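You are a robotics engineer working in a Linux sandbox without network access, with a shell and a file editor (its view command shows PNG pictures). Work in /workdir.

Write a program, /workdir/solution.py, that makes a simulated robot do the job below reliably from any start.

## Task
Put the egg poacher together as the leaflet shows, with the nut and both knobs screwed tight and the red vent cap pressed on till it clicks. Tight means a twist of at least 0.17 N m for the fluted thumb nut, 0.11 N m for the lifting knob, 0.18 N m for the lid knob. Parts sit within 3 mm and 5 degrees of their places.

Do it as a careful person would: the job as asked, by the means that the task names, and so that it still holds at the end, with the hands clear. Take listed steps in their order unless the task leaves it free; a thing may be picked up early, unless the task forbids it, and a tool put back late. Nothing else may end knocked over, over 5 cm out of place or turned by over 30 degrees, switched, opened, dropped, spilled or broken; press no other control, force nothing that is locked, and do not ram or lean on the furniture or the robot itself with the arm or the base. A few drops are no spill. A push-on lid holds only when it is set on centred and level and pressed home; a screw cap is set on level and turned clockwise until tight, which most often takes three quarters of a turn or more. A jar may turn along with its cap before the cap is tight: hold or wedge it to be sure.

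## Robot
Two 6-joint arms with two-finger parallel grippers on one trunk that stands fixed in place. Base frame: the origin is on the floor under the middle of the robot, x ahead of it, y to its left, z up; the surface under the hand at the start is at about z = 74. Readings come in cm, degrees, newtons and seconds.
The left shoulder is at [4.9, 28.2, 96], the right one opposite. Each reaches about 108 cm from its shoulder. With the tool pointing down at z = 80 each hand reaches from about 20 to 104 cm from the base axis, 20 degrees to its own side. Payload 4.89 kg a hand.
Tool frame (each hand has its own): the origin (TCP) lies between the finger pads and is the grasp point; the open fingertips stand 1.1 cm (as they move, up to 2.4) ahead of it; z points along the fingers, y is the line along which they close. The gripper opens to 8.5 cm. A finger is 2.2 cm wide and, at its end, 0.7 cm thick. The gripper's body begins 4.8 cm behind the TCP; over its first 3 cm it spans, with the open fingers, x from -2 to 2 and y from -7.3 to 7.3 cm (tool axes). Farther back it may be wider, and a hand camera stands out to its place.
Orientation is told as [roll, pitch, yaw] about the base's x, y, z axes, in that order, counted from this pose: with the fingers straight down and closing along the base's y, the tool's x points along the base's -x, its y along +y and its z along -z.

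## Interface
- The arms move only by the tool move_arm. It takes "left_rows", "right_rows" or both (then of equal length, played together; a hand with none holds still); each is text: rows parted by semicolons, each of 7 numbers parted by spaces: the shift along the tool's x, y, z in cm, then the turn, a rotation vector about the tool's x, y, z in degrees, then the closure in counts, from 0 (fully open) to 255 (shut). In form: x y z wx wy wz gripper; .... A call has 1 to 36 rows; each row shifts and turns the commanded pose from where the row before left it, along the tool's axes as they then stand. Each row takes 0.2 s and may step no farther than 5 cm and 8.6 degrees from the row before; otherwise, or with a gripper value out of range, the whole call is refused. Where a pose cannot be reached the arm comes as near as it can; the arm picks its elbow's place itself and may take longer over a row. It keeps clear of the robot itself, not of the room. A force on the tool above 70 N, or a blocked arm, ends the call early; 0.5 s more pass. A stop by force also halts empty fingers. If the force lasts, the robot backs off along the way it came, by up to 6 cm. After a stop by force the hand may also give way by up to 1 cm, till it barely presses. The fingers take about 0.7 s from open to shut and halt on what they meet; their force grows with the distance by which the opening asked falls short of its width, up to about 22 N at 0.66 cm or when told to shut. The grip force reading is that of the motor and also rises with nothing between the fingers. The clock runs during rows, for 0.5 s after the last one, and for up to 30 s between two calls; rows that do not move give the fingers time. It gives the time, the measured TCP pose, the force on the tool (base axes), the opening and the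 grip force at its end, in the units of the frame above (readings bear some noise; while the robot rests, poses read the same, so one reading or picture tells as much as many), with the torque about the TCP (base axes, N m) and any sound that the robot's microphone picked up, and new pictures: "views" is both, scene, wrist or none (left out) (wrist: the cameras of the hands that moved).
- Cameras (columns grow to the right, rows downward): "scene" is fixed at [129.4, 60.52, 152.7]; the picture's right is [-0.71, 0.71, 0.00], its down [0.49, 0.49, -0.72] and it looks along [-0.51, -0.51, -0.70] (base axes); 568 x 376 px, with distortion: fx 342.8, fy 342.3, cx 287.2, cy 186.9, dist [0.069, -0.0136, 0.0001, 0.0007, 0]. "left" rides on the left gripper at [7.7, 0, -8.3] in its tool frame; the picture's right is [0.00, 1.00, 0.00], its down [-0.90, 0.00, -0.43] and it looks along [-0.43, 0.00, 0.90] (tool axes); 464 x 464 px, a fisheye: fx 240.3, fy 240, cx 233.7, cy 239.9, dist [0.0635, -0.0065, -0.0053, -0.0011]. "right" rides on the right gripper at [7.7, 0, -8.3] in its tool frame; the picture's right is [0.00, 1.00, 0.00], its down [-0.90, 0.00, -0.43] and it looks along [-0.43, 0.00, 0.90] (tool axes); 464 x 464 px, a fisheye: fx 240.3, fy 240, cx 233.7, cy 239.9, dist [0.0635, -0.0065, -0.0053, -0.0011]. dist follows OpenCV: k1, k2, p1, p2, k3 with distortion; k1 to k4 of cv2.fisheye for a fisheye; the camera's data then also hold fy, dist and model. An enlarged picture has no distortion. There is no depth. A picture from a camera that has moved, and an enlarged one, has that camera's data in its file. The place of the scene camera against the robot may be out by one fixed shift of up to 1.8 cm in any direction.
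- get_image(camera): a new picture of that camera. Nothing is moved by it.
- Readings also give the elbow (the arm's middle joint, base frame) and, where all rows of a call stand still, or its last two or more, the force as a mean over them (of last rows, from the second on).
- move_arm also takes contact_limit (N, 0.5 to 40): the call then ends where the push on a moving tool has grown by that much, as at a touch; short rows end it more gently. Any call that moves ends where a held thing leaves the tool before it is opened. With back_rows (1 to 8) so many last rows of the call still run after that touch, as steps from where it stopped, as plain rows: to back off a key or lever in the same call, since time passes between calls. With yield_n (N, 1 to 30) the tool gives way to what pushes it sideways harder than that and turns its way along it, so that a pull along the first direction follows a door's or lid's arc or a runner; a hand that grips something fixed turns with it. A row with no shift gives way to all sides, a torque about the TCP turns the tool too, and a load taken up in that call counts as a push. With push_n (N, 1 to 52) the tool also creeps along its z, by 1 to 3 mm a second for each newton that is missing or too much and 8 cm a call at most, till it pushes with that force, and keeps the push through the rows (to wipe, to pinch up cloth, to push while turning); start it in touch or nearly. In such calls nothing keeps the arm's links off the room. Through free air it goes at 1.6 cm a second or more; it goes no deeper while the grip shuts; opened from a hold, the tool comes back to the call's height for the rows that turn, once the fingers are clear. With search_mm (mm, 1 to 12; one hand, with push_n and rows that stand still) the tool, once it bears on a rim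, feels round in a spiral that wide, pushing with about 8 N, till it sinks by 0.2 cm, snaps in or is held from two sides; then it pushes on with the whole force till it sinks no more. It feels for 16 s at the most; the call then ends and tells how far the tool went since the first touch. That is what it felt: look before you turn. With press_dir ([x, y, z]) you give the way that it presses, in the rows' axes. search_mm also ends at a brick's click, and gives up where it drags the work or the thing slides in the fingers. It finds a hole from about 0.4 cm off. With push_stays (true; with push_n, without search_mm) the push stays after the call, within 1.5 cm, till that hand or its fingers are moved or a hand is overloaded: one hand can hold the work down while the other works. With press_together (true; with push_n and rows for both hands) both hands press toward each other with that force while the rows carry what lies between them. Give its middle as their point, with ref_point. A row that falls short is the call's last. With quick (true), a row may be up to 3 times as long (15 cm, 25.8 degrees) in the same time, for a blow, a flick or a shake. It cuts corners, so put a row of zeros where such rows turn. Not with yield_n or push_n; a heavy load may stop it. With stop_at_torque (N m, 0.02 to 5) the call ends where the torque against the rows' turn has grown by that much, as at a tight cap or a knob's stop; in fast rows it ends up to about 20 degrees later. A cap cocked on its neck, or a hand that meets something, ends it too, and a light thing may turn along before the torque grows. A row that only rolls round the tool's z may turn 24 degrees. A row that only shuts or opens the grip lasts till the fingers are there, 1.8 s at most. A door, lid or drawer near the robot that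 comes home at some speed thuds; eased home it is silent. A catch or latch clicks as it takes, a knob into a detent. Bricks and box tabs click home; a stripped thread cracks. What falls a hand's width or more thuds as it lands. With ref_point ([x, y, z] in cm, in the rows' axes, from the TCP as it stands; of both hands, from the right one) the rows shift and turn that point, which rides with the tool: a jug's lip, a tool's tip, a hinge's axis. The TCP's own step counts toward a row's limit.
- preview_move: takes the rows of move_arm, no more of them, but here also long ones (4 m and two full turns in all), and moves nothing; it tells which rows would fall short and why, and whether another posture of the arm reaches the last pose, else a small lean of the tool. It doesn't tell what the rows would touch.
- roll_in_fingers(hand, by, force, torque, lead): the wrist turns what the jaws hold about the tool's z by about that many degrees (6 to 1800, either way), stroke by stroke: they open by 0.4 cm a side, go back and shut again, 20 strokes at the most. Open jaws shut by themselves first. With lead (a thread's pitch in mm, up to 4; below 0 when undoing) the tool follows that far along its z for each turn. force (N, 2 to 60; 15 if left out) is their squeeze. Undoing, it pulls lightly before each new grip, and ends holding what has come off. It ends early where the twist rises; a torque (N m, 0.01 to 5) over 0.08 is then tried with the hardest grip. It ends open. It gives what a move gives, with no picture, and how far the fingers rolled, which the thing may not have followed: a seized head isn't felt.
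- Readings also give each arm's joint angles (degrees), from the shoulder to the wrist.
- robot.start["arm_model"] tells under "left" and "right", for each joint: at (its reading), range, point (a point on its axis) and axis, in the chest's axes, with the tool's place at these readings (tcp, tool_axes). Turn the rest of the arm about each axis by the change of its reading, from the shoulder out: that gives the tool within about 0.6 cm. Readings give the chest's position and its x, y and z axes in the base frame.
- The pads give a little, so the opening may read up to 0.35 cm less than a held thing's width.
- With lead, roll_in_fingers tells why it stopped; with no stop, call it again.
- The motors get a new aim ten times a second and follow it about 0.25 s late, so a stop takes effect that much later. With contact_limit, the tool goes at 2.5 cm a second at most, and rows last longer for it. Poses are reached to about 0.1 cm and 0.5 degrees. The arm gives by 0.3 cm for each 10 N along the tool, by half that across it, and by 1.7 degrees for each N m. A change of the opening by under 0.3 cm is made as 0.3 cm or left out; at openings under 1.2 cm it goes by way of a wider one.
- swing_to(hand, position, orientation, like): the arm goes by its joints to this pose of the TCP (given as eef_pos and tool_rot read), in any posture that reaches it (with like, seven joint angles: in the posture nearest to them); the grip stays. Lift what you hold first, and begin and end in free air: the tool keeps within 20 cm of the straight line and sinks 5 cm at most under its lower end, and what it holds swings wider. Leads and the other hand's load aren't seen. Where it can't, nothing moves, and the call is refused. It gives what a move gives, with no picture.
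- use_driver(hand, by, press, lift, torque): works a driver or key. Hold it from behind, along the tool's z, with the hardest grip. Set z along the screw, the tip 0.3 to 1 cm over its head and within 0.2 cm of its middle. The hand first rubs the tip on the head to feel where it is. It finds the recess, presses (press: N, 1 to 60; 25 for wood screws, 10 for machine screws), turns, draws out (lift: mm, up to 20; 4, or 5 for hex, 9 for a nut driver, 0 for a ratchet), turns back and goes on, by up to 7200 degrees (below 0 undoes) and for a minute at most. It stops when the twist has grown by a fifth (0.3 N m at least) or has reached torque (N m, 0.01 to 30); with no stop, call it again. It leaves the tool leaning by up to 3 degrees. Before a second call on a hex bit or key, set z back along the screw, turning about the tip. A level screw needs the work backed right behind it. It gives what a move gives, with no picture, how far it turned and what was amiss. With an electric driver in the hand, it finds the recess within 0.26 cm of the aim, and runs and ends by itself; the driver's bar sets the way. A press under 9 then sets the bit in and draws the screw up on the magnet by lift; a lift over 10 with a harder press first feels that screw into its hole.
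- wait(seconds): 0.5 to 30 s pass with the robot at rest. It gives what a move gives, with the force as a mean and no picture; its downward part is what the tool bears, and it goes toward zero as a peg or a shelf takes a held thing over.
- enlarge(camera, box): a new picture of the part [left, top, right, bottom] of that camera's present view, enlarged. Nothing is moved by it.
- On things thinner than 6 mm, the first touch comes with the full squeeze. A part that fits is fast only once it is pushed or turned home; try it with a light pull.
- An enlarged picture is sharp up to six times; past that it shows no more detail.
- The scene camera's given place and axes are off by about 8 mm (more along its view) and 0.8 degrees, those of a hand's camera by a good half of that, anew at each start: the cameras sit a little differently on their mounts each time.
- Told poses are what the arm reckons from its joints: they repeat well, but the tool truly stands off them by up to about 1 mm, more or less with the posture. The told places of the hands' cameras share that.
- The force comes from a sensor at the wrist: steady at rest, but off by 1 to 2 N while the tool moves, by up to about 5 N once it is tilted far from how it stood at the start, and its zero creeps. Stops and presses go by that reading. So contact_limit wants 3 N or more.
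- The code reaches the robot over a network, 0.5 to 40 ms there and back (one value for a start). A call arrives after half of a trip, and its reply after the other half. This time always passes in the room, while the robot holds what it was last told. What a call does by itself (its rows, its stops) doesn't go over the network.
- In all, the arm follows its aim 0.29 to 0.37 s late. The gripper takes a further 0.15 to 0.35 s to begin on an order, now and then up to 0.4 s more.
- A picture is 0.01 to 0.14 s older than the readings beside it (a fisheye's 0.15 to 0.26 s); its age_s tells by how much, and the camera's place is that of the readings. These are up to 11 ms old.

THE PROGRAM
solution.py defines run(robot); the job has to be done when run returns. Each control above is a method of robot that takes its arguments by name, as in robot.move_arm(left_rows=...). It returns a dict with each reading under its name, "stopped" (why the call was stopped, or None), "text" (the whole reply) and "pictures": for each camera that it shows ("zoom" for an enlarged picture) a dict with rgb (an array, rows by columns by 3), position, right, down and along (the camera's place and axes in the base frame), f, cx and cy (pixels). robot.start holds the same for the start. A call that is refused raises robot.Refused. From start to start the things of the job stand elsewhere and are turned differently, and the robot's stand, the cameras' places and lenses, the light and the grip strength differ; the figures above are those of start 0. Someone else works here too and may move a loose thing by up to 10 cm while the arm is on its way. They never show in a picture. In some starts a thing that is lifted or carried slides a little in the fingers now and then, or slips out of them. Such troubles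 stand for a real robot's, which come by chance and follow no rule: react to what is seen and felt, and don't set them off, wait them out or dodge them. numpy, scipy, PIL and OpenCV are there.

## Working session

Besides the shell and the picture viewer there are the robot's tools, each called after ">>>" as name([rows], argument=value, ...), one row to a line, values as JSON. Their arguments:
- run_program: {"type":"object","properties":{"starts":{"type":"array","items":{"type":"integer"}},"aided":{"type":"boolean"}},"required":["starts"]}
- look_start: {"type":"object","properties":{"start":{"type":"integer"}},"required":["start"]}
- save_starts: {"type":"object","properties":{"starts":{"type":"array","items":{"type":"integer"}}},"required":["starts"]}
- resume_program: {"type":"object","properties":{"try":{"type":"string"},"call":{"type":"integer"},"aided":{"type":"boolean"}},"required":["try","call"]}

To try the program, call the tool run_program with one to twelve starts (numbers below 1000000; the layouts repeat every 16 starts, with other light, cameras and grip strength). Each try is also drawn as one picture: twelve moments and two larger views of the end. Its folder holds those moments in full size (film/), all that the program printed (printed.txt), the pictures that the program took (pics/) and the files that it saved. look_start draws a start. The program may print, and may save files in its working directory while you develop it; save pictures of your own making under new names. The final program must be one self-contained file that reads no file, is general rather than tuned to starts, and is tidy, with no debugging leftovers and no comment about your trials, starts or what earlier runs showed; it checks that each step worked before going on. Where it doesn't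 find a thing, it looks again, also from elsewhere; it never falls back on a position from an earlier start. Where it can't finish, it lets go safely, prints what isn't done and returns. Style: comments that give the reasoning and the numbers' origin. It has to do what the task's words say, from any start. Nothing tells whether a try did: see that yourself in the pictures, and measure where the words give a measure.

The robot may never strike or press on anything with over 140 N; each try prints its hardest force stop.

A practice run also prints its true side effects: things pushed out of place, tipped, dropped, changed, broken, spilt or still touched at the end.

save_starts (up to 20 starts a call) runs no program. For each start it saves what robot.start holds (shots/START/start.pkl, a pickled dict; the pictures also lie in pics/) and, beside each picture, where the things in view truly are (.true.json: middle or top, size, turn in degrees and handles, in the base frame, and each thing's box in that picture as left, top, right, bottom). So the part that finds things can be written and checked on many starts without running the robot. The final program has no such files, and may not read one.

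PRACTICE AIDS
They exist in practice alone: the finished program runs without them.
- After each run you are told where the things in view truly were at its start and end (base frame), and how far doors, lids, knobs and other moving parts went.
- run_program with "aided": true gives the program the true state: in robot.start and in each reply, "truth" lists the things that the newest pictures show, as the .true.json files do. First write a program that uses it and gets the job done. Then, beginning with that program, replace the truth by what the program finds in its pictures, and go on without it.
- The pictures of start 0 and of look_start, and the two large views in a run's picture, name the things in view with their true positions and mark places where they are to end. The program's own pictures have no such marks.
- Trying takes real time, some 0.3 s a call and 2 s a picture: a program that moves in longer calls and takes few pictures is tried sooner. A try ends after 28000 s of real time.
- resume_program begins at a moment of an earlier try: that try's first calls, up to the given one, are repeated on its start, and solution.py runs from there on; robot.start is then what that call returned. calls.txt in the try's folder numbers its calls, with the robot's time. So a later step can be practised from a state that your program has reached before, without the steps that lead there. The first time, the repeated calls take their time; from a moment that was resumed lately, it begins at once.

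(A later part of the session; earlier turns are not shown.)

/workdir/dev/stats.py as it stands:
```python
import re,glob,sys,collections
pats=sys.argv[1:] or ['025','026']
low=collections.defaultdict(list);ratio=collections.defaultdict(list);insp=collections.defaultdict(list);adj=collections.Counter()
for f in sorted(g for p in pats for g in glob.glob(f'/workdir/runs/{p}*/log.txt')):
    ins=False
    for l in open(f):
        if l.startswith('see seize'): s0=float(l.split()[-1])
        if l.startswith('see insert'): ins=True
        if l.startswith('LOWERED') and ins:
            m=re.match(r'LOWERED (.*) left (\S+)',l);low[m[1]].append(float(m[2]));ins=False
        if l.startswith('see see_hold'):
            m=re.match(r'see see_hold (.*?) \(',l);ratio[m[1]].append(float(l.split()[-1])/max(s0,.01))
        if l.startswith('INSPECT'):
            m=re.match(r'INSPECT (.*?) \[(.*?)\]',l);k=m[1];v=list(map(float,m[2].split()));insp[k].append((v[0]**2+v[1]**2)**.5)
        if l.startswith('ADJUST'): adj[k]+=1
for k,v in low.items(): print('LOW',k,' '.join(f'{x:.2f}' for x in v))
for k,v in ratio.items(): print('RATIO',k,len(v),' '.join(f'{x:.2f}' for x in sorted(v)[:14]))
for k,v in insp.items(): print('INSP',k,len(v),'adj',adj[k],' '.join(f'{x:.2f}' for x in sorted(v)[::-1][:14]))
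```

>>> run_program(starts=[83,84,85,86,87,88,89,90,91,92,93,94])

```text
start 83: the program ran to its end; ended at 1537 s after 743 calls; force stops 0; side effects: none; picture: runs/043_start83/film.png
truly, at the start (base frame, cm): poacher pan middle [74.0, -2.2, 77.5], turned 90.0 degrees; pan handle middle [74.6, 22.1, 74.8], turned -96.0 degrees; three-armed trivet middle [49.5, 37.1, 76.9], turned 50.0 degrees; cup plate middle [48.9, -39.0, 74.9], turned 92.0 degrees; poaching cup middle [61.2, 9.0, 76.4], turned 149.0 degrees; poaching cup middle [82.0, 23.2, 76.4], turned -179.0 degrees; poaching cup middle [99.5, 22.3, 76.4], turned -179.0 degrees; poaching cup middle [62.8, 20.3, 76.4], turned -166.0 degrees; poacher lid middle [85.1, -31.3, 77.4], turned -9.0 degrees; finger guard middle [66.3, -23.9, 74.6], turned 58.0 degrees; fluted thumb nut middle [81.5, 16.1, 75.2], turned -133.0 degrees; lifting knob middle [87.3, 7.2, 75.2], turned 140.0 degrees; lid knob middle [80.6, -49.0, 75.5], turned 111.0 degrees; vent cap middle [91.7, 8.3, 74.8], turned -4.0 degrees
truly, at the end (base frame, cm): poacher pan middle [74.0, -2.2, 77.5], turned 90.0 degrees; pan handle middle [74.2, 13.8, 79.4], turned 89.0 degrees; three-armed trivet middle [74.9, -3.4, 77.4], turned -31.0 degrees; cup plate middle [73.9, -5.0, 78.6], turned 90.0 degrees; poaching cup middle [77.6, -1.4, 77.8], turned 45.0 degrees; poaching cup middle [77.6, -8.7, 77.8], turned -45.0 degrees; poaching cup middle [70.3, -8.7, 77.8], turned -134.0 degrees; poaching cup middle [70.2, -1.3, 77.8], turned 136.0 degrees; poacher lid middle [74.1, -5.1, 83.7], turned 88.0 degrees; finger guard middle [74.1, -5.1, 85.8], turned 71.0 degrees; fluted thumb nut middle [74.1, 8.5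, 81.4], turned -84.0 degrees; lifting knob middle [73.9, -5.1, 80.8], turned -178.0 degrees; lid knob middle [74.1, -5.1, 87.9], turned 152.0 degrees; vent cap middle [80.1, -5.3, 84.2], turned -6.0 degrees
Trying again, since the handle has slid in the fingers.
Trying again, since the handle has slipped out of the fingers.
Trying again, since the cup is not where it was.
Trying again, since the cup has slid in the fingers.
Trying again, since the cup has slid in the fingers.
Trying again, since the lid knob has slipped out of the fingers.
The egg poacher is put together.

start 84: the program ran to its end; ended at 1179 s after 621 calls; force stops 0; side effects: none; picture: runs/043_start84/film.png
truly, at the start (base frame, cm): poacher pan middle [69.0, 7.8, 77.5], turned 90.0 degrees; pan handle middle [80.1, 32.7, 74.8], turned 71.0 degrees; three-armed trivet middle [44.6, 50.2, 76.9], turned 155.0 degrees; cup plate middle [42.7, -29.6, 74.9], turned -124.0 degrees; poaching cup middle [58.8, 26.3, 76.4], turned 134.0 degrees; poaching cup middle [69.1, 25.6, 76.4], turned 92.0 degrees; poaching cup middle [60.8, 41.1, 76.4], turned -98.0 degrees; poaching cup middle [74.4, 49.0, 76.4], turned 25.0 degrees; poacher lid middle [72.5, -19.5, 77.4], turned -30.0 degrees; finger guard middle [62.7, -10.5, 74.6], turned 63.0 degrees; fluted thumb nut middle [88.2, 9.7, 75.2], turned 10.0 degrees; lifting knob middle [66.6, 54.1, 75.2], turned 76.0 degrees; lid knob middle [69.6, -37.5, 75.5], turned -137.0 degrees; vent cap middle [88.5, 0.3, 74.8], turned -129.0 degrees; leaflet middle [40.8, 7.3, 87.3], turned 90.0 degrees
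truly, at the end (base frame, cm): poacher pan middle [69.0, 7.8, 77.5], turned 89.0 degrees; pan handle middle [69.1, 23.9, 79.4], turned 90.0 degrees; three-armed trivet middle [66.9, 5.1, 77.4], turned 90.0 degrees; cup plate middle [68.9, 5.0, 78.6], turned -90.0 degrees; poaching cup middle [72.7, 8.7, 77.8], turned 45.0 degrees; poaching cup middle [65.2, 1.5, 77.8], turned -137.0 degrees; poaching cup middle [65.2, 8.7, 77.8], turned 134.0 degrees; poaching cup middle [72.6, 1.3, 77.8], turned -46.0 degrees; poacher lid middle [69.1, 5.1, 83.7], turned 91.0 degrees; finger guard middle [69.1, 5.2, 85.8], turned 79.0 degrees; fluted thumb nut middle [69.1, 18.6, 81.4], turned 7.0 degrees; lifting knob middle [68.9, 5.1, 80.8], turned 61.0 degrees; lid knob middle [69.1, 5.1, 87.9], turned -95.0 degrees; vent cap middle [75.1, 5.2, 84.2], turned -129.0 degrees
Trying again, since the trivet is not where it was.
The egg poacher is put together.

start 85: the program ran to its end; ended at 1491 s after 756 calls; force stops 0; side effects: none; picture: runs/043_start85/film.png
truly, at the start (base frame, cm): poacher pan middle [79.0, 2.8, 77.5], turned 90.0 degrees; pan handle middle [90.4, 13.4, 74.8], turned 95.0 degrees; three-armed trivet middle [52.8, 40.3, 76.9], turned 168.0 degrees; cup plate middle [52.8, -33.7, 74.9], turned 90.0 degrees; poaching cup middle [66.4, 18.2, 76.4], turned 168.0 degrees; poaching cup middle [81.8, 21.8, 76.4], turned 8.0 degrees; poaching cup middle [79.6, 49.9, 76.4], turned -145.0 degrees; poaching cup middle [100.4, 29.3, 76.4], turned 51.0 degrees; poacher lid middle [86.5, -25.7, 77.4], turned -30.0 degrees; finger guard middle [64.4, -15.2, 74.6], turned 85.0 degrees; fluted thumb nut middle [101.1, 44.1, 75.2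], turned -48.0 degrees; lifting knob middle [84.1, 33.9, 75.2], turned -161.0 degrees; lid knob middle [78.0, -47.1, 75.5], turned 80.0 degrees; vent cap middle [64.7, 4.2, 74.8], turned -38.0 degrees; leaflet middle [49.1, 4.0, 87.3], turned 90.0 degrees
truly, at the end (base frame, cm): poacher pan middle [79.0, 2.8, 77.5], turned 89.0 degrees; pan handle middle [79.3, 18.9, 79.4], turned 89.0 degrees; cup plate middle [79.0, 0.0, 78.6], turned 89.0 degrees; poaching cup middle [82.7, -3.7, 77.8], turned -44.0 degrees; poaching cup middle [82.7, 3.6, 77.8], turned 44.0 degrees; poaching cup middle [75.4, 3.8, 77.8], turned 135.0 degrees; poaching cup middle [75.4, -3.6, 77.8], turned -137.0 degrees; poacher lid middle [79.2, 0.0, 83.7], turned 90.0 degrees; finger guard middle [79.1, 0.1, 85.8], turned 97.0 degrees; fluted thumb nut middle [79.3, 13.6, 81.4], turned -39.0 degrees; lifting knob middle [79.1, 0.0, 80.8], turned -117.0 degrees; lid knob middle [79.2, 0.0, 87.9], turned 118.0 degrees; vent cap middle [85.2, 0.0, 84.2], turned -69.0 degrees
Trying again, since the plate was not gripped.
Trying again, since the plate has slipped out of the fingers.
Trying again, since the cup has slid in the fingers.
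Trying again, since the cup needs another grip.
Trying again, since the finger guard has slipped out of the fingers.
The egg poacher is put together.

start 86: the program ran to its end; ended at 1082 s after 563 calls; force stops 0; side effects: none; picture: runs/043_start86/film.png
truly, at the start (base frame, cm): poacher pan middle [76.2, -7.1, 77.5], turned 94.0 degrees; pan handle middle [78.9, 17.1, 74.8], turned -77.0 degrees; three-armed trivet middle [60.2, 42.8, 76.9], turned -159.0 degrees; cup plate middle [55.1, -43.0, 74.9], turned 122.0 degrees; poaching cup middle [62.0, 4.0, 76.4], turned 160.0 degrees; poaching cup middle [93.0, 23.7, 76.4], turned 44.0 degrees; poaching cup middle [64.2, 18.6, 76.4], turned -134.0 degrees; poaching cup middle [90.4, 45.8, 76.4], turned 178.0 degrees; poacher lid middle [84.6, -33.2, 77.4], turned 1.0 degrees; finger guard middle [60.6, -13.2, 74.6], turned 92.0 degrees; fluted thumb nut middle [55.5, 22.1, 75.2], turned -32.0 degrees; lifting knob middle [84.6, 37.9, 75.2], turned -179.0 degrees; lid knob middle [78.6, -49.9, 75.5], turned 25.0 degrees; vent cap middle [98.9, -6.5, 74.8], turned -90.0 degrees; leaflet middle [46.0, -5.9, 87.3], turned 90.0 degrees
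truly, at the end (base frame, cm): poacher pan middle [76.1, -7.0, 77.5], turned 94.0 degrees; pan handle middle [75.0, 9.0, 79.4], turned 94.0 degrees; cup plate middle [76.2, -9.9, 78.6], turned -176.0 degrees; poaching cup middle [79.6, -6.1, 77.8], turned 52.0 degrees; poaching cup middle [80.1, -13.2, 77.8], turned -41.0 degrees; poaching cup middle [72.9, -13.8, 77.8], turned -131.0 degrees; poaching cup middle [72.2, -6.5, 77.8], turned 138.0 degrees; poacher lid middle [76.3, -9.9, 83.7], turned 94.0 degrees; finger guard middle [76.3, -9.8, 85.8], turned 95.0 degrees; fluted thumb nut middle [75.4, 3.7, 81.4], turned -51.0 degrees; lifting knob middle [76.2, -9.9, 80.8], turned 173.0 degrees; lid knob middle [76.3, -9.9, 87.9], turned 56.0 degrees; vent cap middle [98.9, -6.5, 74.8], turned -90.0 degrees; churn paddle middle [60.0, 79.0, 75.5], turned 115.0 degrees
Trying again, since the cup needs another grip.
Trying again, since the cup is not where it was.
Trying again, since the vent cap is not where it was.
Trying again, since no way was found to move the vent cap.
Trying again, since no way was found to move the vent cap.
Trying again, since no way was found to move the vent cap.
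Trying again, since no way was found to move the vent cap.
Trying again, since no way was found to move the vent cap.
Trying again, since no way was found to move the vent cap.
Trying again, since no way was found to move the vent cap.
Trying again, since no way was found to move the vent cap.
Trying again, since no way was found to move the vent cap.
Trying again, since no way was found to move the vent cap.
Trying again, since no way was found to move the vent cap.
Trying again, since no way was found to move the vent cap.
Trying again, since no way was found to move the vent cap.
Stopped, since the vent cap could not be fitted. Not done: vent cap

start 87: the program ran to its end; ended at 1500 s after 767 calls; force stops 0; side effects: none; picture: runs/043_start87/film.png
truly, at the start (base frame, cm): poacher pan middle [84.0, 12.8, 77.5], turned 90.0 degrees; pan handle middle [76.4, 35.7, 74.8], turned -166.0 degrees; three-armed trivet middle [62.5, 53.5, 76.9], turned -92.0 degrees; cup plate middle [64.0, -23.4, 74.9], turned -42.0 degrees; poaching cup middle [71.2, 24.4, 76.4], turned 152.0 degrees; poaching cup middle [99.7, 17.1, 76.4], turned 155.0 degrees; poaching cup middle [84.0, 48.7, 76.4], turned 113.0 degrees; poaching cup middle [109.4, 29.8, 76.4], turned 145.0 degrees; poacher lid middle [94.3, -17.3, 77.4], turned -165.0 degrees; finger guard middle [69.1, 4.0, 74.6], turned 15.0 degrees; fluted thumb nut middle [84.0, 58.8, 75.2], turned 10.0 degrees; lifting knob middle [107.4, 47.9, 75.2], turned 41.0 degrees; lid knob middle [94.9, -34.4, 75.5], turned 152.0 degrees; vent cap middle [81.1, 27.9, 74.8], turned -109.0 degrees; leaflet middle [54.1, 14.0, 87.3], turned 90.0 degrees
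truly, at the end (base frame, cm): poacher pan middle [84.1, 12.7, 77.5], turned 89.0 degrees; pan handle middle [84.3, 28.8, 79.4], turned 90.0 degrees; three-armed trivet middle [84.9, 8.2, 77.4], turned -151.0 degrees; cup plate middle [84.0, 9.9, 78.6], turned -1.0 degrees; poaching cup middle [80.4, 13.7, 77.8], turned 134.0 degrees; poaching cup middle [80.2, 6.2, 77.8], turned -137.0 degrees; poaching cup middle [87.8, 13.4, 77.8], turned 44.0 degrees; poaching cup middle [87.5, 6.3, 77.8], turned -46.0 degrees; poacher lid middle [84.1, 9.9, 83.7], turned 90.0 degrees; finger guard middle [84.1, 9.9, 85.8], turned -3.0 degrees; fluted thumb nut middle [84.3, 23.5, 81.4], turned -24.0 degrees; lifting knob middle [84.0, 9.9, 80.8], turned 2.0 degrees; lid knob middle [84.1, 9.9, 87.9], turned 144.0 degrees; vent cap middle [90.1, 9.9, 84.2], turned -109.0 degrees
Trying again, since the cup is not where it was.
Trying again, since the cup has slid in the fingers.
The egg poacher is put together.

start 88: the program ran to its end; ended at 1121 s after 571 calls; force stops 0; side effects: none; picture: runs/043_start88/film.png
truly, at the start (base frame, cm): poacher pan middle [56.3, 18.0, 77.5], turned 87.0 degrees; pan handle middle [62.9, 57.8, 74.8], turned -4.0 degrees; three-armed trivet middle [39.4, 55.8, 76.9], turned -156.0 degrees; cup plate middle [40.4, -17.1, 74.9], turned -113.0 degrees; poaching cup middle [65.3, 36.8, 76.4], turned 77.0 degrees; poaching cup middle [63.9, 48.0, 76.4], turned 130.0 degrees; poaching cup middle [87.5, 22.9, 76.4], turned 175.0 degrees; poaching cup middle [72.3, 68.9, 76.4], turned 103.0 degrees; poacher lid middle [73.2, -8.7, 77.4], turned -165.0 degrees; finger guard middle [49.4, -1.1, 74.6], turned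 88.0 degrees; fluted thumb nut middle [77.4, 41.0, 75.2], turned -164.0 degrees; lifting knob middle [49.4, 36.3, 75.2], turned -72.0 degrees; lid knob middle [61.5, -25.2, 75.5], turned 74.0 degrees; vent cap middle [74.6, 12.3, 74.8], turned 149.0 degrees; leaflet middle [30.9, 20.8, 87.3], turned 90.0 degrees
truly, at the end (base frame, cm): poacher pan middle [56.2, 18.0, 77.5], turned 87.0 degrees; pan handle middle [57.2, 34.0, 79.4], turned 86.0 degrees; cup plate middle [56.0, 15.2, 78.6], turned -93.0 degrees; poaching cup middle [59.6, 11.3, 77.8], turned -48.0 degrees; poaching cup middle [60.0, 18.7, 77.8], turned 42.0 degrees; poaching cup middle [52.6, 19.0, 77.8], turned 133.0 degrees; poaching cup middle [52.2, 11.6, 77.8], turned -140.0 degrees; poacher lid middle [56.2, 15.2, 83.7], turned 87.0 degrees; finger guard middle [56.3, 15.1, 85.8], turned 95.0 degrees; fluted thumb nut middle [56.8, 28.8, 81.4], turned -165.0 degrees; lifting knob middle [56.0, 15.2, 80.8], turned -44.0 degrees; lid knob middle [56.2, 15.2, 87.9], turned 111.0 degrees; vent cap middle [62.2, 14.9, 84.2], turned 162.0 degrees
Trying again, since the cup is not where it was.
The egg poacher is put together.

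start 89: the program ran to its end; ended at 334 s after 134 calls; force stops 0; side effects: none; picture: runs/043_start89/film.png
truly, at the start (base frame, cm): poacher pan middle [84.0, 12.8, 77.5], turned 90.0 degrees; pan handle middle [102.1, 22.1, 74.8], turned 60.0 degrees; three-armed trivet middle [58.1, 54.6, 76.9], turned -28.0 degrees; cup plate middle [57.0, -20.8, 74.9], turned -90.0 degrees; poaching cup middle [70.3, 26.2, 76.4], turned 165.0 degrees; poaching cup middle [85.4, 31.1, 76.4], turned -93.0 degrees; poaching cup middle [98.2, 43.9, 76.4], turned 61.0 degrees; poaching cup middle [76.1, 63.3, 76.4], turned 126.0 degrees; poacher lid middle [86.8, -15.7, 77.4], turned -25.0 degrees; finger guard middle [68.8, 3.6, 74.6], turned -117.0 degrees; fluted thumb nut middle [80.3, 41.1, 75.2], turned -125.0 degrees; lifting knob middle [97.7, 55.9, 75.2], turned 124.0 degrees; lid knob middle [77.7, -36.7, 75.5], turned -59.0 degrees; vent cap middle [101.1, 7.0, 74.8], turned -66.0 degrees; leaflet middle [54.1, 14.0, 87.3], turned 90.0 degrees
truly, at the end (base frame, cm): poacher pan middle [84.0, 12.8, 77.5], turned 90.0 degrees; pan handle middle [101.2, 17.1, 74.8], turned 59.0 degrees; three-armed trivet middle [58.1, 54.6, 76.9], turned -28.0 degrees; cup plate middle [57.0, -20.8, 74.9], turned -90.0 degrees; poaching cup middle [70.3, 26.2, 76.4], turned 165.0 degrees; poaching cup middle [72.1, 45.4, 76.4], turned -124.0 degrees; poaching cup middle [98.2, 43.9, 76.4], turned 61.0 degrees; poaching cup middle [76.1, 63.3, 76.4], turned 126.0 degrees; poacher lid middle [86.8, -15.7, 77.4], turned -25.0 degrees; finger guard middle [68.8, 3.6, 74.6], turned -117.0 degrees; fluted thumb nut middle [80.3, 41.1, 75.2], turned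 -125.0 degrees; lifting knob middle [97.7, 55.9, 75.2], turned 124.0 degrees; lid knob middle [77.7, -36.7, 75.5], turned -59.0 degrees; vent cap middle [101.1, 7.0, 74.8], turned -66.0 degrees
Trying again, since the handle was not gripped.
Trying again, since the handle is not where it was.
Trying again, since no way was found to move the handle.
Trying again, since no way was found to move the handle.
Trying again, since no way was found to move the handle.
Trying again, since no way was found to move the handle.
Trying again, since no way was found to move the handle.
Trying again, since no way was found to move the handle.
Trying again, since no way was found to move the handle.
Trying again, since no way was found to move the handle.
Trying again, since no way was found to move the handle.
Trying again, since no way was found to move the handle.
Trying again, since no way was found to move the handle.
Trying again, since no way was found to move the handle.
Stopped, since the handle could not be fitted. Not done: handle, nut, trivet, plate, lifting knob, cup, cup, cup, cup, lid, finger guard, lid knob, vent cap

start 90: the program ran to its end; ended at 1728 s after 816 calls; force stops 0; side effects: none; picture: runs/043_start90/film.png
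truly, at the start (base frame, cm): poacher pan middle [75.4, 2.2, 77.5], turned 86.0 degrees; pan handle middle [82.3, 28.0, 74.8], turned 88.0 degrees; three-armed trivet middle [55.5, 49.5, 76.9], turned 25.0 degrees; cup plate middle [57.8, -33.0, 74.9], turned 88.0 degrees; poaching cup middle [61.5, 11.4, 76.4], turned 165.0 degrees; poaching cup middle [101.4, 21.4, 76.4], turned 67.0 degrees; poaching cup middle [47.0, 33.3, 76.4], turned -28.0 degrees; poaching cup middle [62.8, 31.5, 76.4], turned 92.0 degrees; poacher lid middle [88.4, -25.2, 77.4], turned 167.0 degrees; finger guard middle [95.6, 0.1, 74.6], turned -89.0 degrees; fluted thumb nut middle [74.3, 32.6, 75.2], turned 108.0 degrees; lifting knob middle [91.5, 18.6, 75.2], turned 132.0 degrees; lid knob middle [70.8, -34.2, 75.5], turned 93.0 degrees; vent cap middle [74.8, 23.3, 74.8], turned -15.0 degrees; leaflet middle [44.1, 4.0, 87.3], turned 90.0 degrees
truly, at the end (base frame, cm): poacher pan middle [75.5, 2.2, 77.5], turned 86.0 degrees; pan handle middle [76.6, 18.2, 79.4], turned 86.0 degrees; three-armed trivet middle [76.3, 1.0, 77.4], turned -34.0 degrees; cup plate middle [75.2, -0.6, 78.6], turned 86.0 degrees; poaching cup middle [79.2, 2.8, 77.8], turned 40.0 degrees; poaching cup middle [72.0, 3.4, 77.8], turned 131.0 degrees; poaching cup middle [71.4, -4.0, 77.8], turned -140.0 degrees; poaching cup middle [78.7, -4.5, 77.8], turned -50.0 degrees; poacher lid middle [75.4, -0.7, 83.7], turned 86.0 degrees; finger guard middle [75.5, -0.7, 85.8], turned 79.0 degrees; fluted thumb nut middle [76.2, 12.9, 81.4], turned -47.0 degrees; lifting knob middle [75.2, -0.6, 80.8], turned 176.0 degrees; lid knob middle [75.4, -0.7, 87.9], turned 116.0 degrees; vent cap middle [81.4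, -1.0, 84.2], turned -48.0 degrees
Trying again, since the nut has slipped out of the fingers.
The egg poacher is put together.

start 91: the program ran to its end; ended at 214 s after 160 calls; force stops 0; side effects: none; picture: runs/043_start91/film.png
truly, at the start (base frame, cm): poacher pan middle [78.6, -6.8, 77.5], turned -5.0 degrees; pan handle middle [79.4, 20.7, 74.8], turned 9.0 degrees; three-armed trivet middle [47.8, 28.3, 76.9], turned 89.0 degrees; cup plate middle [47.6, -39.6, 74.9], turned -14.0 degrees; poaching cup middle [58.1, 2.0, 76.4], turned 171.0 degrees; poaching cup middle [60.1, 13.2, 76.4], turned -179.0 degrees; poaching cup middle [87.1, 12.4, 76.4], turned 173.0 degrees; poaching cup middle [62.3, 41.9, 76.4], turned -96.0 degrees; poacher lid middle [79.5, -34.5, 77.4], turned -18.0 degrees; finger guard middle [60.7, -23.3, 74.6], turned 72.0 degrees; fluted thumb nut middle [71.5, 8.4, 75.2], turned -37.0 degrees; lifting knob middle [66.4, 32.6, 75.2], turned -143.0 degrees; lid knob middle [73.6, -52.8, 75.5], turned -146.0 degrees; vent cap middle [60.1, -15.4, 74.8], turned -73.0 degrees; leaflet middle [40.6, -5.3, 87.3], turned 91.0 degrees
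truly, at the end (base frame, cm): poacher pan middle [78.6, -6.8, 77.5], turned -5.0 degrees; pan handle middle [79.4, 20.7, 74.8], turned 9.0 degrees; three-armed trivet middle [47.8, 28.3, 76.9], turned 89.0 degrees; cup plate middle [47.6, -39.6, 74.9], turned -14.0 degrees; poaching cup middle [58.1, 2.0, 76.4], turned 171.0 degrees; poaching cup middle [60.1, 13.2, 76.4], turned -179.0 degrees; poaching cup middle [87.1, 12.4, 76.4], turned 173.0 degrees; poaching cup middle [62.3, 41.9, 76.4], turned -96.0 degrees; poacher lid middle [79.5, -34.5, 77.4], turned -18.0 degrees; finger guard middle [60.7, -23.3, 74.6], turned 72.0 degrees; fluted thumb nut middle [71.5, 8.4, 75.2], turned -37.0 degrees; lifting knob middle [66.4, 32.6, 75.2], turned -143.0 degrees; lid knob middle [73.6, -52.8, 75.5], turned -146.0 degrees; vent cap middle [60.1, -15.4, 74.8], turned -73.0 degrees; churn paddle middle [55.0, 79.0, 75.5], turned 115.0 degrees
Looking over the table again, since the lid could not be found.
Stopped, since the lid could not be found. Not done: handle, nut, trivet, plate, lifting knob, cup, cup, cup, cup, lid, finger guard, lid knob, vent cap

start 92: the program ran to its end; ended at 1185 s after 597 calls; force stops 0; side effects: none; picture: runs/043_start92/film.png
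truly, at the start (base frame, cm): poacher pan middle [74.0, -2.2, 77.5], turned 90.0 degrees; pan handle middle [89.4, 17.2, 74.8], turned -167.0 degrees; three-armed trivet middle [53.1, 47.3, 76.9], turned -12.0 degrees; cup plate middle [55.9, -47.6, 74.9], turned 62.0 degrees; poaching cup middle [60.7, 9.5, 76.4], turned 150.0 degrees; poaching cup middle [51.9, 29.4, 76.4], turned 105.0 degrees; poaching cup middle [69.3, 33.4, 76.4], turned 171.0 degrees; poaching cup middle [79.0, 47.5, 76.4], turned 42.0 degrees; poacher lid middle [92.4, -28.6, 77.4], turned -173.0 degrees; finger guard middle [70.0, -24.5, 74.6], turned 109.0 degrees; fluted thumb nut middle [71.3, 15.6, 75.2], turned 142.0 degrees; lifting knob middle [89.2, 26.3, 75.2], turned -25.0 degrees; lid knob middle [83.8, -46.2, 75.5], turned -49.0 degrees; vent cap middle [94.8, -9.3, 74.8], turned 104.0 degrees; leaflet middle [44.1, -1.0, 87.3], turned 90.0 degrees
truly, at the end (base frame, cm): poacher pan middle [73.9, -2.2, 77.5], turned 89.0 degrees; pan handle middle [74.1, 13.9, 79.4], turned 90.0 degrees; three-armed trivet middle [74.8, -3.3, 77.4], turned -31.0 degrees; cup plate middle [73.9, -5.0, 78.6], turned 89.0 degrees; poaching cup middle [70.3, -1.4, 77.8], turned 136.0 degrees; poaching cup middle [77.6, -1.4, 77.8], turned 44.0 degrees; poaching cup middle [70.2, -8.6, 77.8], turned -135.0 degrees; poaching cup middle [77.5, -8.8, 77.8], turned -46.0 degrees; poacher lid middle [73.8, -5.1, 83.7], turned 88.0 degrees; finger guard middle [73.8, -5.2, 85.8], turned 125.0 degrees; fluted thumb nut middle [74.1, 8.6, 81.4], turned -89.0 degrees; lifting knob middle [73.8, -5.0, 80.8], turned 0.0 degrees; lid knob middle [73.8, -5.1, 87.9], turned -13.0 degrees; vent cap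 middle [79.8, -5.3, 84.2], turned 88.0 degrees
Trying again, since the trivet is not where it was.
The egg poacher is put together.

start 93: the program ran to its end; ended at 1287 s after 641 calls; force stops 0; side effects: none; picture: runs/043_start93/film.png
truly, at the start (base frame, cm): poacher pan middle [65.0, -1.3, 77.5], turned 86.0 degrees; pan handle middle [95.8, 19.2, 74.8], turned 3.0 degrees; three-armed trivet middle [54.9, 39.7, 76.9], turned 90.0 degrees; cup plate middle [44.0, -38.7, 74.9], turned 83.0 degrees; poaching cup middle [81.9, 7.2, 76.4], turned -112.0 degrees; poaching cup middle [63.3, 20.7, 76.4], turned -8.0 degrees; poaching cup middle [75.3, 20.1, 76.4], turned -150.0 degrees; poaching cup middle [64.0, 53.6, 76.4], turned 15.0 degrees; poacher lid middle [72.5, -29.5, 77.4], turned -30.0 degrees; finger guard middle [58.9, -23.8, 74.6], turned 72.0 degrees; fluted thumb nut middle [81.0, 34.5, 75.2], turned -113.0 degrees; lifting knob middle [73.9, 31.8, 75.2], turned -169.0 degrees; lid knob middle [70.4, -51.1, 75.5], turned -177.0 degrees; vent cap middle [53.9, 16.3, 74.8], turned 44.0 degrees; leaflet middle [40.6, -1.3, 87.3], turned 92.0 degrees
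truly, at the end (base frame, cm): poacher pan middle [65.0, -1.2, 77.5], turned 86.0 degrees; pan handle middle [66.1, 14.8, 79.4], turned 85.0 degrees; three-armed trivet middle [62.8, -3.8, 77.4], turned 87.0 degrees; cup plate middle [64.8, -3.9, 78.6], turned 87.0 degrees; poaching cup middle [61.0, -7.5, 77.8], turned -137.0 degrees; poaching cup middle [68.3, -7.8, 77.8], turned -47.0 degrees; poaching cup middle [61.4, -0.1, 77.8], turned 134.0 degrees; poaching cup middle [68.8, -0.4, 77.8], turned 43.0 degrees; poacher lid middle [64.9, -4.1, 83.7], turned 85.0 degrees; finger guard middle [65.0, -4.1, 85.8], turned 92.0 degrees; fluted thumb nut middle [65.7, 9.5, 81.4], turned -132.0 degrees; lifting knob middle [64.8, -3.9, 80.8], turned -116.0 degrees; lid knob middle [64.9, -4.1, 87.9], turned -3.0 degrees; vent cap middle [70.9, -4.6, 84.2], turned -17.0 degrees
Trying again, since the trivet has slid in the fingers.
Trying again, since the lid knob has slipped out of the fingers.
The egg poacher is put together.

start 94: the program ran to its end; ended at 1106 s after 583 calls; force stops 0; side effects: none; picture: runs/043_start94/film.png
truly, at the start (base frame, cm): poacher pan middle [67.2, -4.6, 77.5], turned 91.0 degrees; pan handle middle [85.8, 1.5, 74.8], turned -77.0 degrees; three-armed trivet middle [37.7, 32.1, 76.9], turned 4.0 degrees; cup plate middle [43.9, -44.5, 74.9], turned -146.0 degrees; poaching cup middle [52.0, 6.1, 76.4], turned 169.0 degrees; poaching cup middle [52.3, 32.9, 76.4], turned -105.0 degrees; poaching cup middle [73.3, 17.3, 76.4], turned -88.0 degrees; poaching cup middle [81.1, 45.8, 76.4], turned -70.0 degrees; poacher lid middle [76.6, -38.7, 77.4], turned -168.0 degrees; finger guard middle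 [50.0, -6.5, 74.6], turned -161.0 degrees; fluted thumb nut middle [60.0, 40.8, 75.2], turned 67.0 degrees; lifting knob middle [61.1, 23.5, 75.2], turned 26.0 degrees; lid knob middle [65.3, -57.6, 75.5], turned -107.0 degrees; vent cap middle [56.0, 16.0, 74.8], turned -112.0 degrees; leaflet middle [34.3, -3.3, 87.3], turned 90.0 degrees
truly, at the end (base frame, cm): poacher pan middle [67.2, -4.5, 77.5], turned 91.0 degrees; pan handle middle [67.2, 11.6, 79.4], turned 89.0 degrees; three-armed trivet middle [68.1, -5.6, 77.4], turned -29.0 degrees; cup plate middle [67.2, -7.3, 78.6], turned -90.0 degrees; poaching cup middle [63.6, -3.7, 77.8], turned 136.0 degrees; poaching cup middle [63.7, -10.9, 77.8], turned -134.0 degrees; poaching cup middle [70.9, -10.8, 77.8], turned -44.0 degrees; poaching cup middle [70.7, -3.7, 77.8], turned 45.0 degrees; poacher lid middle [67.2, -7.2, 83.7], turned 91.0 degrees; finger guard middle [67.2, -7.1, 85.8], turned -160.0 degrees; fluted thumb nut middle [67.1, 6.3, 81.4], turned 38.0 degrees; lifting knob middle [67.2, -7.3, 80.8], turned 49.0 degrees; lid knob middle [67.2, -7.2, 87.9], turned -68.0 degrees; vent cap middle [73.2, -7.1, 84.2], turned -113.0 degrees; churn paddle middle [50.0, 79.0, 75.5], turned 115.0 degrees
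The egg poacher is put together.
```

```bash
cd /workdir; python3 dev/stats.py 043; echo ---86; grep -v "^  #\|^    ev\|^hint\|^CLUES\|see settled" runs/043_start86/log.txt | cut -c1-220 | grep -n "SWEEPS\|strokes\|vent cap\|SURVEY" | head -40
```

```text
LOW handle -0.46 -0.24 1.36 -0.01 0.02 1.33 2.23 2.34 -0.04 -0.07 -0.01 0.06 0.07 0.01 0.05
LOW nut 0.61 0.59 0.59 0.58 0.57 0.48 0.64 0.61 0.59 0.50 0.54
LOW trivet 0.13 0.16 0.15 0.23 0.16 0.08 0.19 0.19 0.12 0.14
LOW plate 0.04 0.08 0.04 0.04 0.04 0.07 0.06 0.05 0.02 0.08
LOW lifting knob 0.77 0.76 0.70 0.76 0.72 0.71 0.70 0.74 0.77 0.70
LOW cup 0.04 0.08 0.04 0.05 0.04 0.07 0.05 0.02 0.01 0.04 0.06 0.07 0.03 0.07 0.05 0.08 0.06 0.06 0.07 0.05 0.10 0.03 0.09 0.04 0.06 0.06 0.06 0.06 0.08 0.03 0.11 0.05 0.08 0.06 0.03 0.08 0.03 0.05 0.01 0.14
LOW lid -0.02 -0.01 -0.10 -0.00 0.00 0.01 0.05 0.49 0.45 -0.03 -0.03 -0.08
LOW finger guard 0.10 0.06 0.08 0.07 0.09 0.10 0.09 0.07 0.08 0.01
LOW lid knob 0.60 0.59 0.59 0.59 0.57 0.57 0.57 0.58 0.57 0.57
LOW vent cap 0.81 0.11 0.80 0.58 0.78 0.15 0.63 0.67 0.77 0.10 0.08 0.78 0.16 0.62 0.65 0.79 0.12 0.12 0.16 0.12
INSP handle 10 adj 0 0.29 0.24 0.15 0.15 0.13 0.12 0.09 0.09 0.04 0.03
INSP nut 10 adj 0 0.14 0.10 0.09 0.09 0.08 0.06 0.06 0.06 0.06 0.02
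INSP trivet 15 adj 5 0.33 0.23 0.21 0.21 0.19 0.14 0.12 0.11 0.09 0.09 0.08 0.07 0.07 0.03
INSP plate 10 adj 0 0.15 0.11 0.10 0.10 0.09 0.09 0.08 0.03 0.02 0.01
INSP lifting knob 25 adj 9 0.13 0.12 0.11 0.10 0.10 0.10 0.10 0.10 0.10 0.09 0.09 0.07 0.07 0.07
INSP cup 40 adj 0 0.19 0.19 0.14 0.13 0.12 0.11 0.11 0.11 0.10 0.10 0.09 0.09 0.09 0.08
INSP lid 10 adj 0 0.14 0.13 0.12 0.10 0.09 0.04 0.04 0.04 0.03 0.03
INSP finger guard 10 adj 0 0.09 0.08 0.08 0.07 0.07 0.06 0.06 0.04 0.04 0.01
INSP lid knob 16 adj 6 0.07 0.06 0.06 0.06 0.05 0.05 0.04 0.04 0.03 0.03 0.03 0.03 0.02 0.01
INSP vent cap 18 adj 0 0.16 0.11 0.11 0.09 0.09 0.09 0.08 0.06 0.06 0.05 0.05 0.04 0.03 0.02
---86
5:scan lid(84.30 -32.93 74.00 y-88.6 t0.0)0.49 plate(55.19 -42.50 74.00 y32.1 t0.0)0.94 lid knob(78.42 -49.48 74.00 y-0.0 t0.0)0.82 vent cap(98.43 -6.63 74.00 y-0.0 t0.0)0.71 (13s)
7:scan vent cap(98.92 -7.09 74.00 y-0.0 t0.0)0.88 (2s)
9:SURVEY table 74.02 leaflet(55.60 -6.00 74.02 y-0.0 t0.0); plate(55.12 -42.97 74.02 y32.4 t0.0); vent cap(96.56 -6.37 74.02 y-0.0 t0.0); cup(90.33 45.70 74.02 y177.6 t0.0); handle(76.93 24.55 74.02 y-77.2 t0.0); cup(92.58
200:STEP 12 vent cap call 551 t 1039.2
201:TAKE vent cap (96.56 -6.37 74.02 y-0.0 t0.0) right lean 32 cost 1.3 width 1.8 fits False draw None
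202:see seize vent cap (97.50 -5.44 74.02 y-0.0 t0.0) moved [0.94 0.93 0.00 0.00 0.00 0.00] share 0.27
203:TROUBLE in take : the vent cap is not where it was
204:FIND vent cap
206:see examine vent cap (98.98 -6.49 74.02 y0.9 t0.0) moved [-0.01 -0.00 0.00 0.00 0.00 0.00] share 0.47
209:STEP 12 vent cap call 562 t 1057.8
210:TROUBLE in stand : no way was found to move the vent cap
211:STEP 12 vent cap call 562 t 1057.8
212:TROUBLE in stand : no way was found to move the vent cap
213:STEP 12 vent cap call 562 t 1057.8
214:TROUBLE in stand : no way was found to move the vent cap
215:STEP 12 vent cap call 562 t 1057.8
216:TROUBLE in stand : no way was found to move the vent cap
217:STEP 12 vent cap call 562 t 1057.8
218:TROUBLE in stand : no way was found to move the vent cap
219:STEP 12 vent cap call 562 t 1057.8
220:TROUBLE in stand : no way was found to move the vent cap
221:STEP 12 vent cap call 562 t 1057.8
222:TROUBLE in stand : no way was found to move the vent cap
223:STEP 12 vent cap call 562 t 1057.8
224:TROUBLE in stand : no way was found to move the vent cap
225:STEP 12 vent cap call 562 t 1057.8
226:TROUBLE in stand : no way was found to move the vent cap
227:STEP 12 vent cap call 562 t 1057.8
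228:TROUBLE in stand : no way was found to move the vent cap
229:STEP 12 vent cap call 562 t 1057.8
230:TROUBLE in stand : no way was found to move the vent cap
231:STEP 12 vent cap call 562 t 1057.8
232:TROUBLE in stand : no way was found to move the vent cap
233:STEP 12 vent cap call 562 t 1057.8
234:TROUBLE in stand : no way was found to move the vent cap
```

```bash
cd /workdir; echo ---89; grep -v "^    ev\|^hint\|^CLUES\|see settled\|^scan" runs/043_start89/log.txt | cut -c1-260 | sed -n '/SURVEY/,$p' | head -120
```

```text
---89
SURVEY table 73.94 leaflet(63.60 14.00 73.94 y-0.0 t0.0); cup(70.35 26.07 73.94 y163.6 t0.0); plate(56.96 -20.82 73.94 y-0.6 t0.0); cup(76.24 63.34 73.94 y125.6 t0.0); cup(85.56 31.04 73.94 y-93.3 t0.0); vent cap(101.02 6.82 73.94 y-0.0 t0.0); finger guard(68.
STEP 0 handle call 74 t 109.8
SWEEPS vent cap (101.02 6.82 73.94 y-0.0 t0.0)
strokes 104 (30s)
TAKE handle (98.20 15.16 73.94 y59.3 t0.0) left lean 16 cost 2.3 width 2.25 fits False draw None
  #75 t135.3 move_arm23  l p[96.82 16.53 81.72] r[-15.1 -5.9 59.6] F[1.1 0.2 0.5] T[-0.03 0.22 -0.02] op3.8 
  #76 t135.3 enlarge {'camera': 'left', 'box': [138, 199, 325, 386]}  
see seize handle (98.12 15.36 73.94 y59.1 t0.0) moved [0.12 0.17 0.00 0.00 0.00 -0.15] share 0.87
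  #77 t136.7 move_arm3  l p[96.98 16.67 80.82] r[-15.1 -5.9 59.1] F[0.8 0.3 0.4] T[-0.03 0.18 -0.03] op3.8 
  #78 t138.9 move_arm8 {'contact_limit': 6.0} l p[98.07 16.48 77.01] r[-15.1 -5.9 59.1] F[1.2 0.7 0.2] T[-0.09 0.23 -0.05] op3.8 
  #79 t140.9 move_arm5  l p[98.07 16.47 77.06] r[-15.1 -5.9 59.2] F[1.1 0.3 1.8] T[-0.1 0.2 -0.03] op2.61 
  #80 t142.9 move_arm5  l p[98.07 16.47 76.96] r[-15.1 -5.9 59.2] F[1.5 0.1 0.1] T[-0.01 0.27 -0.03] op3.89 
  #81 t144.9 move_arm7  l p[96.75 16.72 81.71] r[-14.7 -6.1 59.1] F[1.5 0.4 -0.3] T[-0.05 0.23 -0.05] op3.89 
  #82 t148.7 move_arm16  l p[83.25 31.45 89.21] r[0.0 0.1 -7.7] F[0.2 0.6 0.0] T[-0.09 0.03 -0.02] op8.53 
  #83 t148.7 enlarge {'camera': 'left', 'box': [180, 193, 281, 294]}  
see look_around cup (85.42 31.12 73.94 y-93.3 t0.0) moved [-0.07 -0.14 0.00 0.00 0.00 -0.04] share 0.97
  #84 t152.1 move_arm13  l p[97.51 11.03 83.96] r[0.0 -24.0 -50.3] F[1.4 0.6 -1.5] T[-0.12 0.18 -0.12] op8.53 
  #85 t152.1 enlarge {'camera': 'left', 'box': [185, 196, 280, 291]}  
see look_around vent cap (101.16 6.97 73.94 y-0.0 t0.0) moved [0.14 0.15 0.00 0.00 0.00 0.00] share 1.00
  #86 t155.4 move_arm13  l p[78.2 14.89 98.33] r[0.2 -0.1 -20.9] F[0.8 0.4 -0.2] T[-0.08 0.12 0.0] op8.53 
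  #87 t155.4 enlarge {'camera': 'left', 'box': [126, 167, 297, 338]}  
  #88 t155.4 enlarge {'camera': 'left', 'box': [267, 187, 345, 265]}  
see look_around pan (83.95 9.94 73.94 y89.3 t0.0) moved [0.16 0.01 0.00 0.00 0.00 -0.06] share 0.78
TROUBLE in take : the handle was not gripped
FIND handle
  #89 t158.7 move_arm12  l p[92.15 24.15 93.67] r[-0.1 -11.7 -11.9] F[0.6 1.0 0.1] T[-0.14 0.12 -0.06] op8.53 
  #90 t158.7 get_image {'camera': 'left'}  
  #91 t158.7 enlarge {'camera': 'left', 'box': [131, 135, 326, 330]}  
  #92 t158.7 enlarge {'camera': 'left', 'box': [29, 112, 229, 312]}  
  #93 t158.7 enlarge {'camera': 'left', 'box': [8, 73, 281, 346]}  
  #94 t158.7 enlarge {'camera': 'left', 'box': [0, 0, 340, 340]}  
  #95 t158.7 enlarge {'camera': 'left', 'box': [0, 0, 371, 371]}  
  #96 t158.7 enlarge {'camera': 'left', 'box': [0, 0, 371, 371]}  
  #97 t158.7 enlarge {'camera': 'left', 'box': [89, 95, 369, 375]}  
EXAMINE (97.96 15.40 73.94 y58.4 t0.0)
  #98 t187.2 move_arm6  l p[93.91 23.87 91.16] r[-0.1 -11.7 -12.4] F[0.3 0.3 0.5] T[-0.05 0.08 -0.03] op8.53 
  #99 t187.2 enlarge {'camera': 'left', 'box': [126, 138, 333, 345]}  
  #100 t190.0 move_arm11  l p[94.14 19.59 91.17] r[0.0 -12.1 17.5] F[0.8 0.6 0.4] T[-0.1 0.16 -0.03] op8.53 
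  #101 t190.0 enlarge {'camera': 'left', 'box': [137, 148, 312, 323]}  
  #102 t193.5 move_arm14  l p[96.0 27.71 91.14] r[0.2 -11.9 -42.5] F[0.3 0.2 -0.3] T[-0.03 0.06 -0.02] op8.53 
  #103 t193.5 enlarge {'camera': 'left', 'box': [128, 138, 337, 347]}  
see examine handle (97.99 15.42 73.94 y58.3 t0.0) moved [-0.01 -0.03 0.00 0.00 0.00 0.33] share 0.92
EXAMINED True (97.99 15.42 73.94 y58.3 t0.0) fallen False (30s)
FOUND (97.99 15.42 73.94 y58.3 t0.0) (81s)
STEP 0 handle call 103 t 193.5
SWEEPS vent cap (101.16 6.97 73.94 y-0.0 t0.0)
strokes 110 (7s)
TAKE handle (97.99 15.42 73.94 y58.3 t0.0) left lean 16 cost 2.3 width 2.25 fits False draw None
  #104 t216.7 move_arm17  l p[96.6 16.81 81.76] r[15.0 6.2 -121.7] F[1.1 1.2 1.2] T[-0.16 0.24 -0.07] op3.83 
  #105 t216.7 enlarge {'camera': 'left', 'box': [73, 0, 379, 306]}  
see seize handle (98.87 13.21 73.94 y58.8 t0.0) moved [-1.42 -1.92 0.00 0.00 0.00 0.45] share 0.55
TROUBLE in take : the handle is not where it was
FIND handle
  #106 t221.7 move_arm21  l p[92.06 24.21 93.59] r[0.2 -11.9 -11.8] F[0.7 0.3 0.5] T[-0.05 0.16 -0.04] op8.53 
  #107 t221.7 get_image {'camera': 'left'}  
  #108 t221.7 enlarge {'camera': 'left', 'box': [93, 140, 284, 331]}  
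  #109 t221.7 enlarge {'camera': 'left', 'box': [0, 0, 341, 341]}  
  #110 t221.7 enlarge {'camera': 'left', 'box': [0, 0, 371, 371]}  
  #111 t221.7 enlarge {'camera': 'left', 'box': [0, 0, 371, 371]}  
  #112 t221.7 enlarge {'camera': 'left', 'box': [88, 95, 368, 375]}  
EXAMINE (96.97 10.48 74.12 y57.1 t2.7)
  #113 t248.8 move_arm9  l p[93.83 20.84 91.1] r[0.0 -12.2 -26.9] F[0.5 0.4 0.0] T[-0.06 0.1 -0.04] op8.53 
  #114 t248.8 enlarge {'camera': 'left', 'box': [126, 136, 338, 348]}  
  #115 t251.7 move_arm11  l p[92.94 16.66 90.99] r[0.1 -12.1 3.3] F[1.2 0.6 0.4] T[-0.08 0.23 -0.03] op8.53 
  #116 t251.7 enlarge {'camera': 'left', 'box': [127, 140, 322, 335]}  
  #117 t254.5 move_arm11  l p[93.89 20.79 91.15] r[-0.1 -11.9 -27.0] F[1.3 0.6 0.3] T[-0.08 0.24 -0.06] op8.53 
  #118 t254.5 enlarge {'camera': 'left', 'box': [126, 136, 338, 348]}  
see examine handle (97.19 10.36 73.94 y58.8 t0.0) moved [0.01 0.27 0.00 0.00 0.00 -0.65] share 0.95
EXAMINED True (97.19 10.36 73.94 y58.8 t0.0) fallen False (20s)
FOUND (97.19 10.36 73.94 y58.8 t0.0) (65s)
STEP 0 handle call 118 t 254.5
SWEEPS vent cap (101.16 6.97 73.94 y-0.0 t0.0)
strokes None (3s)
TAKE cup (85.42 31.12 73.94 y-93.3 t0.0) left lean 0 cost 0.0 width 6.8 fits False draw None
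  #119 t274.9 move_arm16  l p[85.41 31.1 82.2] r[-0.2 0.0 41.6] F[0.9 -0.5 0.6] T[0.05 0.13 -0.01] op8.53 
  #120 t274.9 enlarge {'camera': 'left', 'box': [157, 183, 307, 333]}  
see seize cup (85.34 31.14 73.94 y-92.9 t0.0) moved [-0.02 -0.08 0.00 0.00 0.00 0.43] share 0.98
  #121 t276.6 move_arm3  l p[85.35 31.16 81.16] r[-0.2 0.0 42.1] F[0.4 0.1 0.2] T[-0.03 0.08 0.0] op8.53 
  #122 t279.1 move_arm9 {'contact_limit': 6.0} l p[85.34 31.17 77.21] r[-0.2 0.0 42.1] F[-0.1 0.1 -0.1] T[-0.04 -0.01 -0.01] op8.53 
  #123 t281.5 move_arm5  l p[85.33 31.16 77.3] r[-0.1 0.0 42.1] F[0.3 0.2 1.9] T[-0.06 -0.02 -0.02] op6.23 
  #124 t281.5 enlarge {'camera': 'left', 'box': [129, 207, 327, 405]}  
see seize cup (85.39 31.15 73.94 y-92.1 t0.0) moved [-0.01 0.04 0.00 0.00 0.00 0.79] share 0.56
  #125 t283.6 move_arm7  l p[85.33 31.13 82.19] r[-0.1 0.0 42.1] F[0.3 0.1 -0.3] T[-0.03 0.05 -0.03] op6.23 
hold vs grip [0.04 0.05 -0.16 0.10 0.00 0.81] bias [-0.01 0.01 -0.01 0.13 0.13 0.00] share 0.54 (23s)
PUT cup (72.11 45.31 73.94 y-123.3 t0.0) left lean 0
  #126 t288.0 move_arm19  l p[72.09 45.34 82.33] r[0.0 0.1 11.2] F[-0.2 0.4 -0.4] T[-0.05 -0.02 -0.02] op6.23 
  #127 t288.0 enlarge {'camera': 'left', 'box': [126, 205, 329, 408]}  
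slid 0.04 hold vs grip [0.02 0.04 -0.12 0.10 -0.00 0.79] (1s)
  #128 t290.3 move_arm8 {'contact_limit': 6.0} l p[72.09 45.36 78.79] r[0.0 0.1 10.7] F[-0.3 0.2 0.1] T[-0.04 -0.03 -0.01] op6.23 
  #129 t291.3 move_arm2  l p[72.09 45.36 78.81] r[0.0 0.1 10.7] F[0.0 0.3 0.2] T[-0.06 0.01 0.0] op6.23 
  #130 t295.6 move_arm21 {'contact_limit': 4.0} l p[72.13 45.36 77.29] r[0.0 0.1 10.7] F[1.1 0.6 0.7] T[-0.09 0.16 0.01] op6.23 stopped in row 19 (left hand): the force on the tool changed by as much as was asked; the commanded pose now lies on the row's line,
LOWERED cup left 0.02 push 0.5 (10s)
  #131 t297.8 move_arm5  l p[72.13 45.36 77.29] r[0.0 0.1 10.7] F[0.9 0.3 0.5] T[-0.06 0.15 0.01] op8.35 
  #132 t300.0 move_arm8  l p[72.11 45.37 82.29] r[0.0 0.1 10.7] F[1.4 0.5 -0.6] T[-0.08 0.2 -0.05] op8.35 
  #133 t300.0 enlarge {'camera': 'left', 'box': [156, 183, 305, 332]}  
see put_down cup (72.16 45.44 73.94 y-124.4 t0.0) moved [-0.09 -0.04 0.00 0.00 0.00 -0.94] share 0.98
TROUBLE in stand : no way was found to move the handle
STEP 0 handle call 133 t 300.0
SWEEPS vent cap (101.16 6.97 73.94 y-0.0 t0.0)
strokes None (6s)
TROUBLE in stand : no way was found to move the handle
STEP 0 handle call 133 t 300.0
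SWEEPS vent cap (101.16 6.97 73.94 y-0.0 t0.0)
strokes None (4s)
TROUBLE in stand : no way was found to move the handle
STEP 0 handle call 133 t 300.0
SWEEPS vent cap (101.16 6.97 73.94 y-0.0 t0.0)
strokes None (3s)
TROUBLE in stand : no way was found to move the handle
STEP 0 handle call 133 t 300.0
SWEEPS vent cap (101.16 6.97 73.94 y-0.0 t0.0)
strokes None (5s)
TROUBLE in stand : no way was found to move the handle
STEP 0 handle call 133 t 300.0
SWEEPS vent cap (101.16 6.97 73.94 y-0.0 t0.0)
strokes None (4s)
TROUBLE in stand : no way was found to move the handle
STEP 0 handle call 133 t 300.0
SWEEPS vent cap (101.16 6.97 73.94 y-0.0 t0.0)
strokes None (3s)
```

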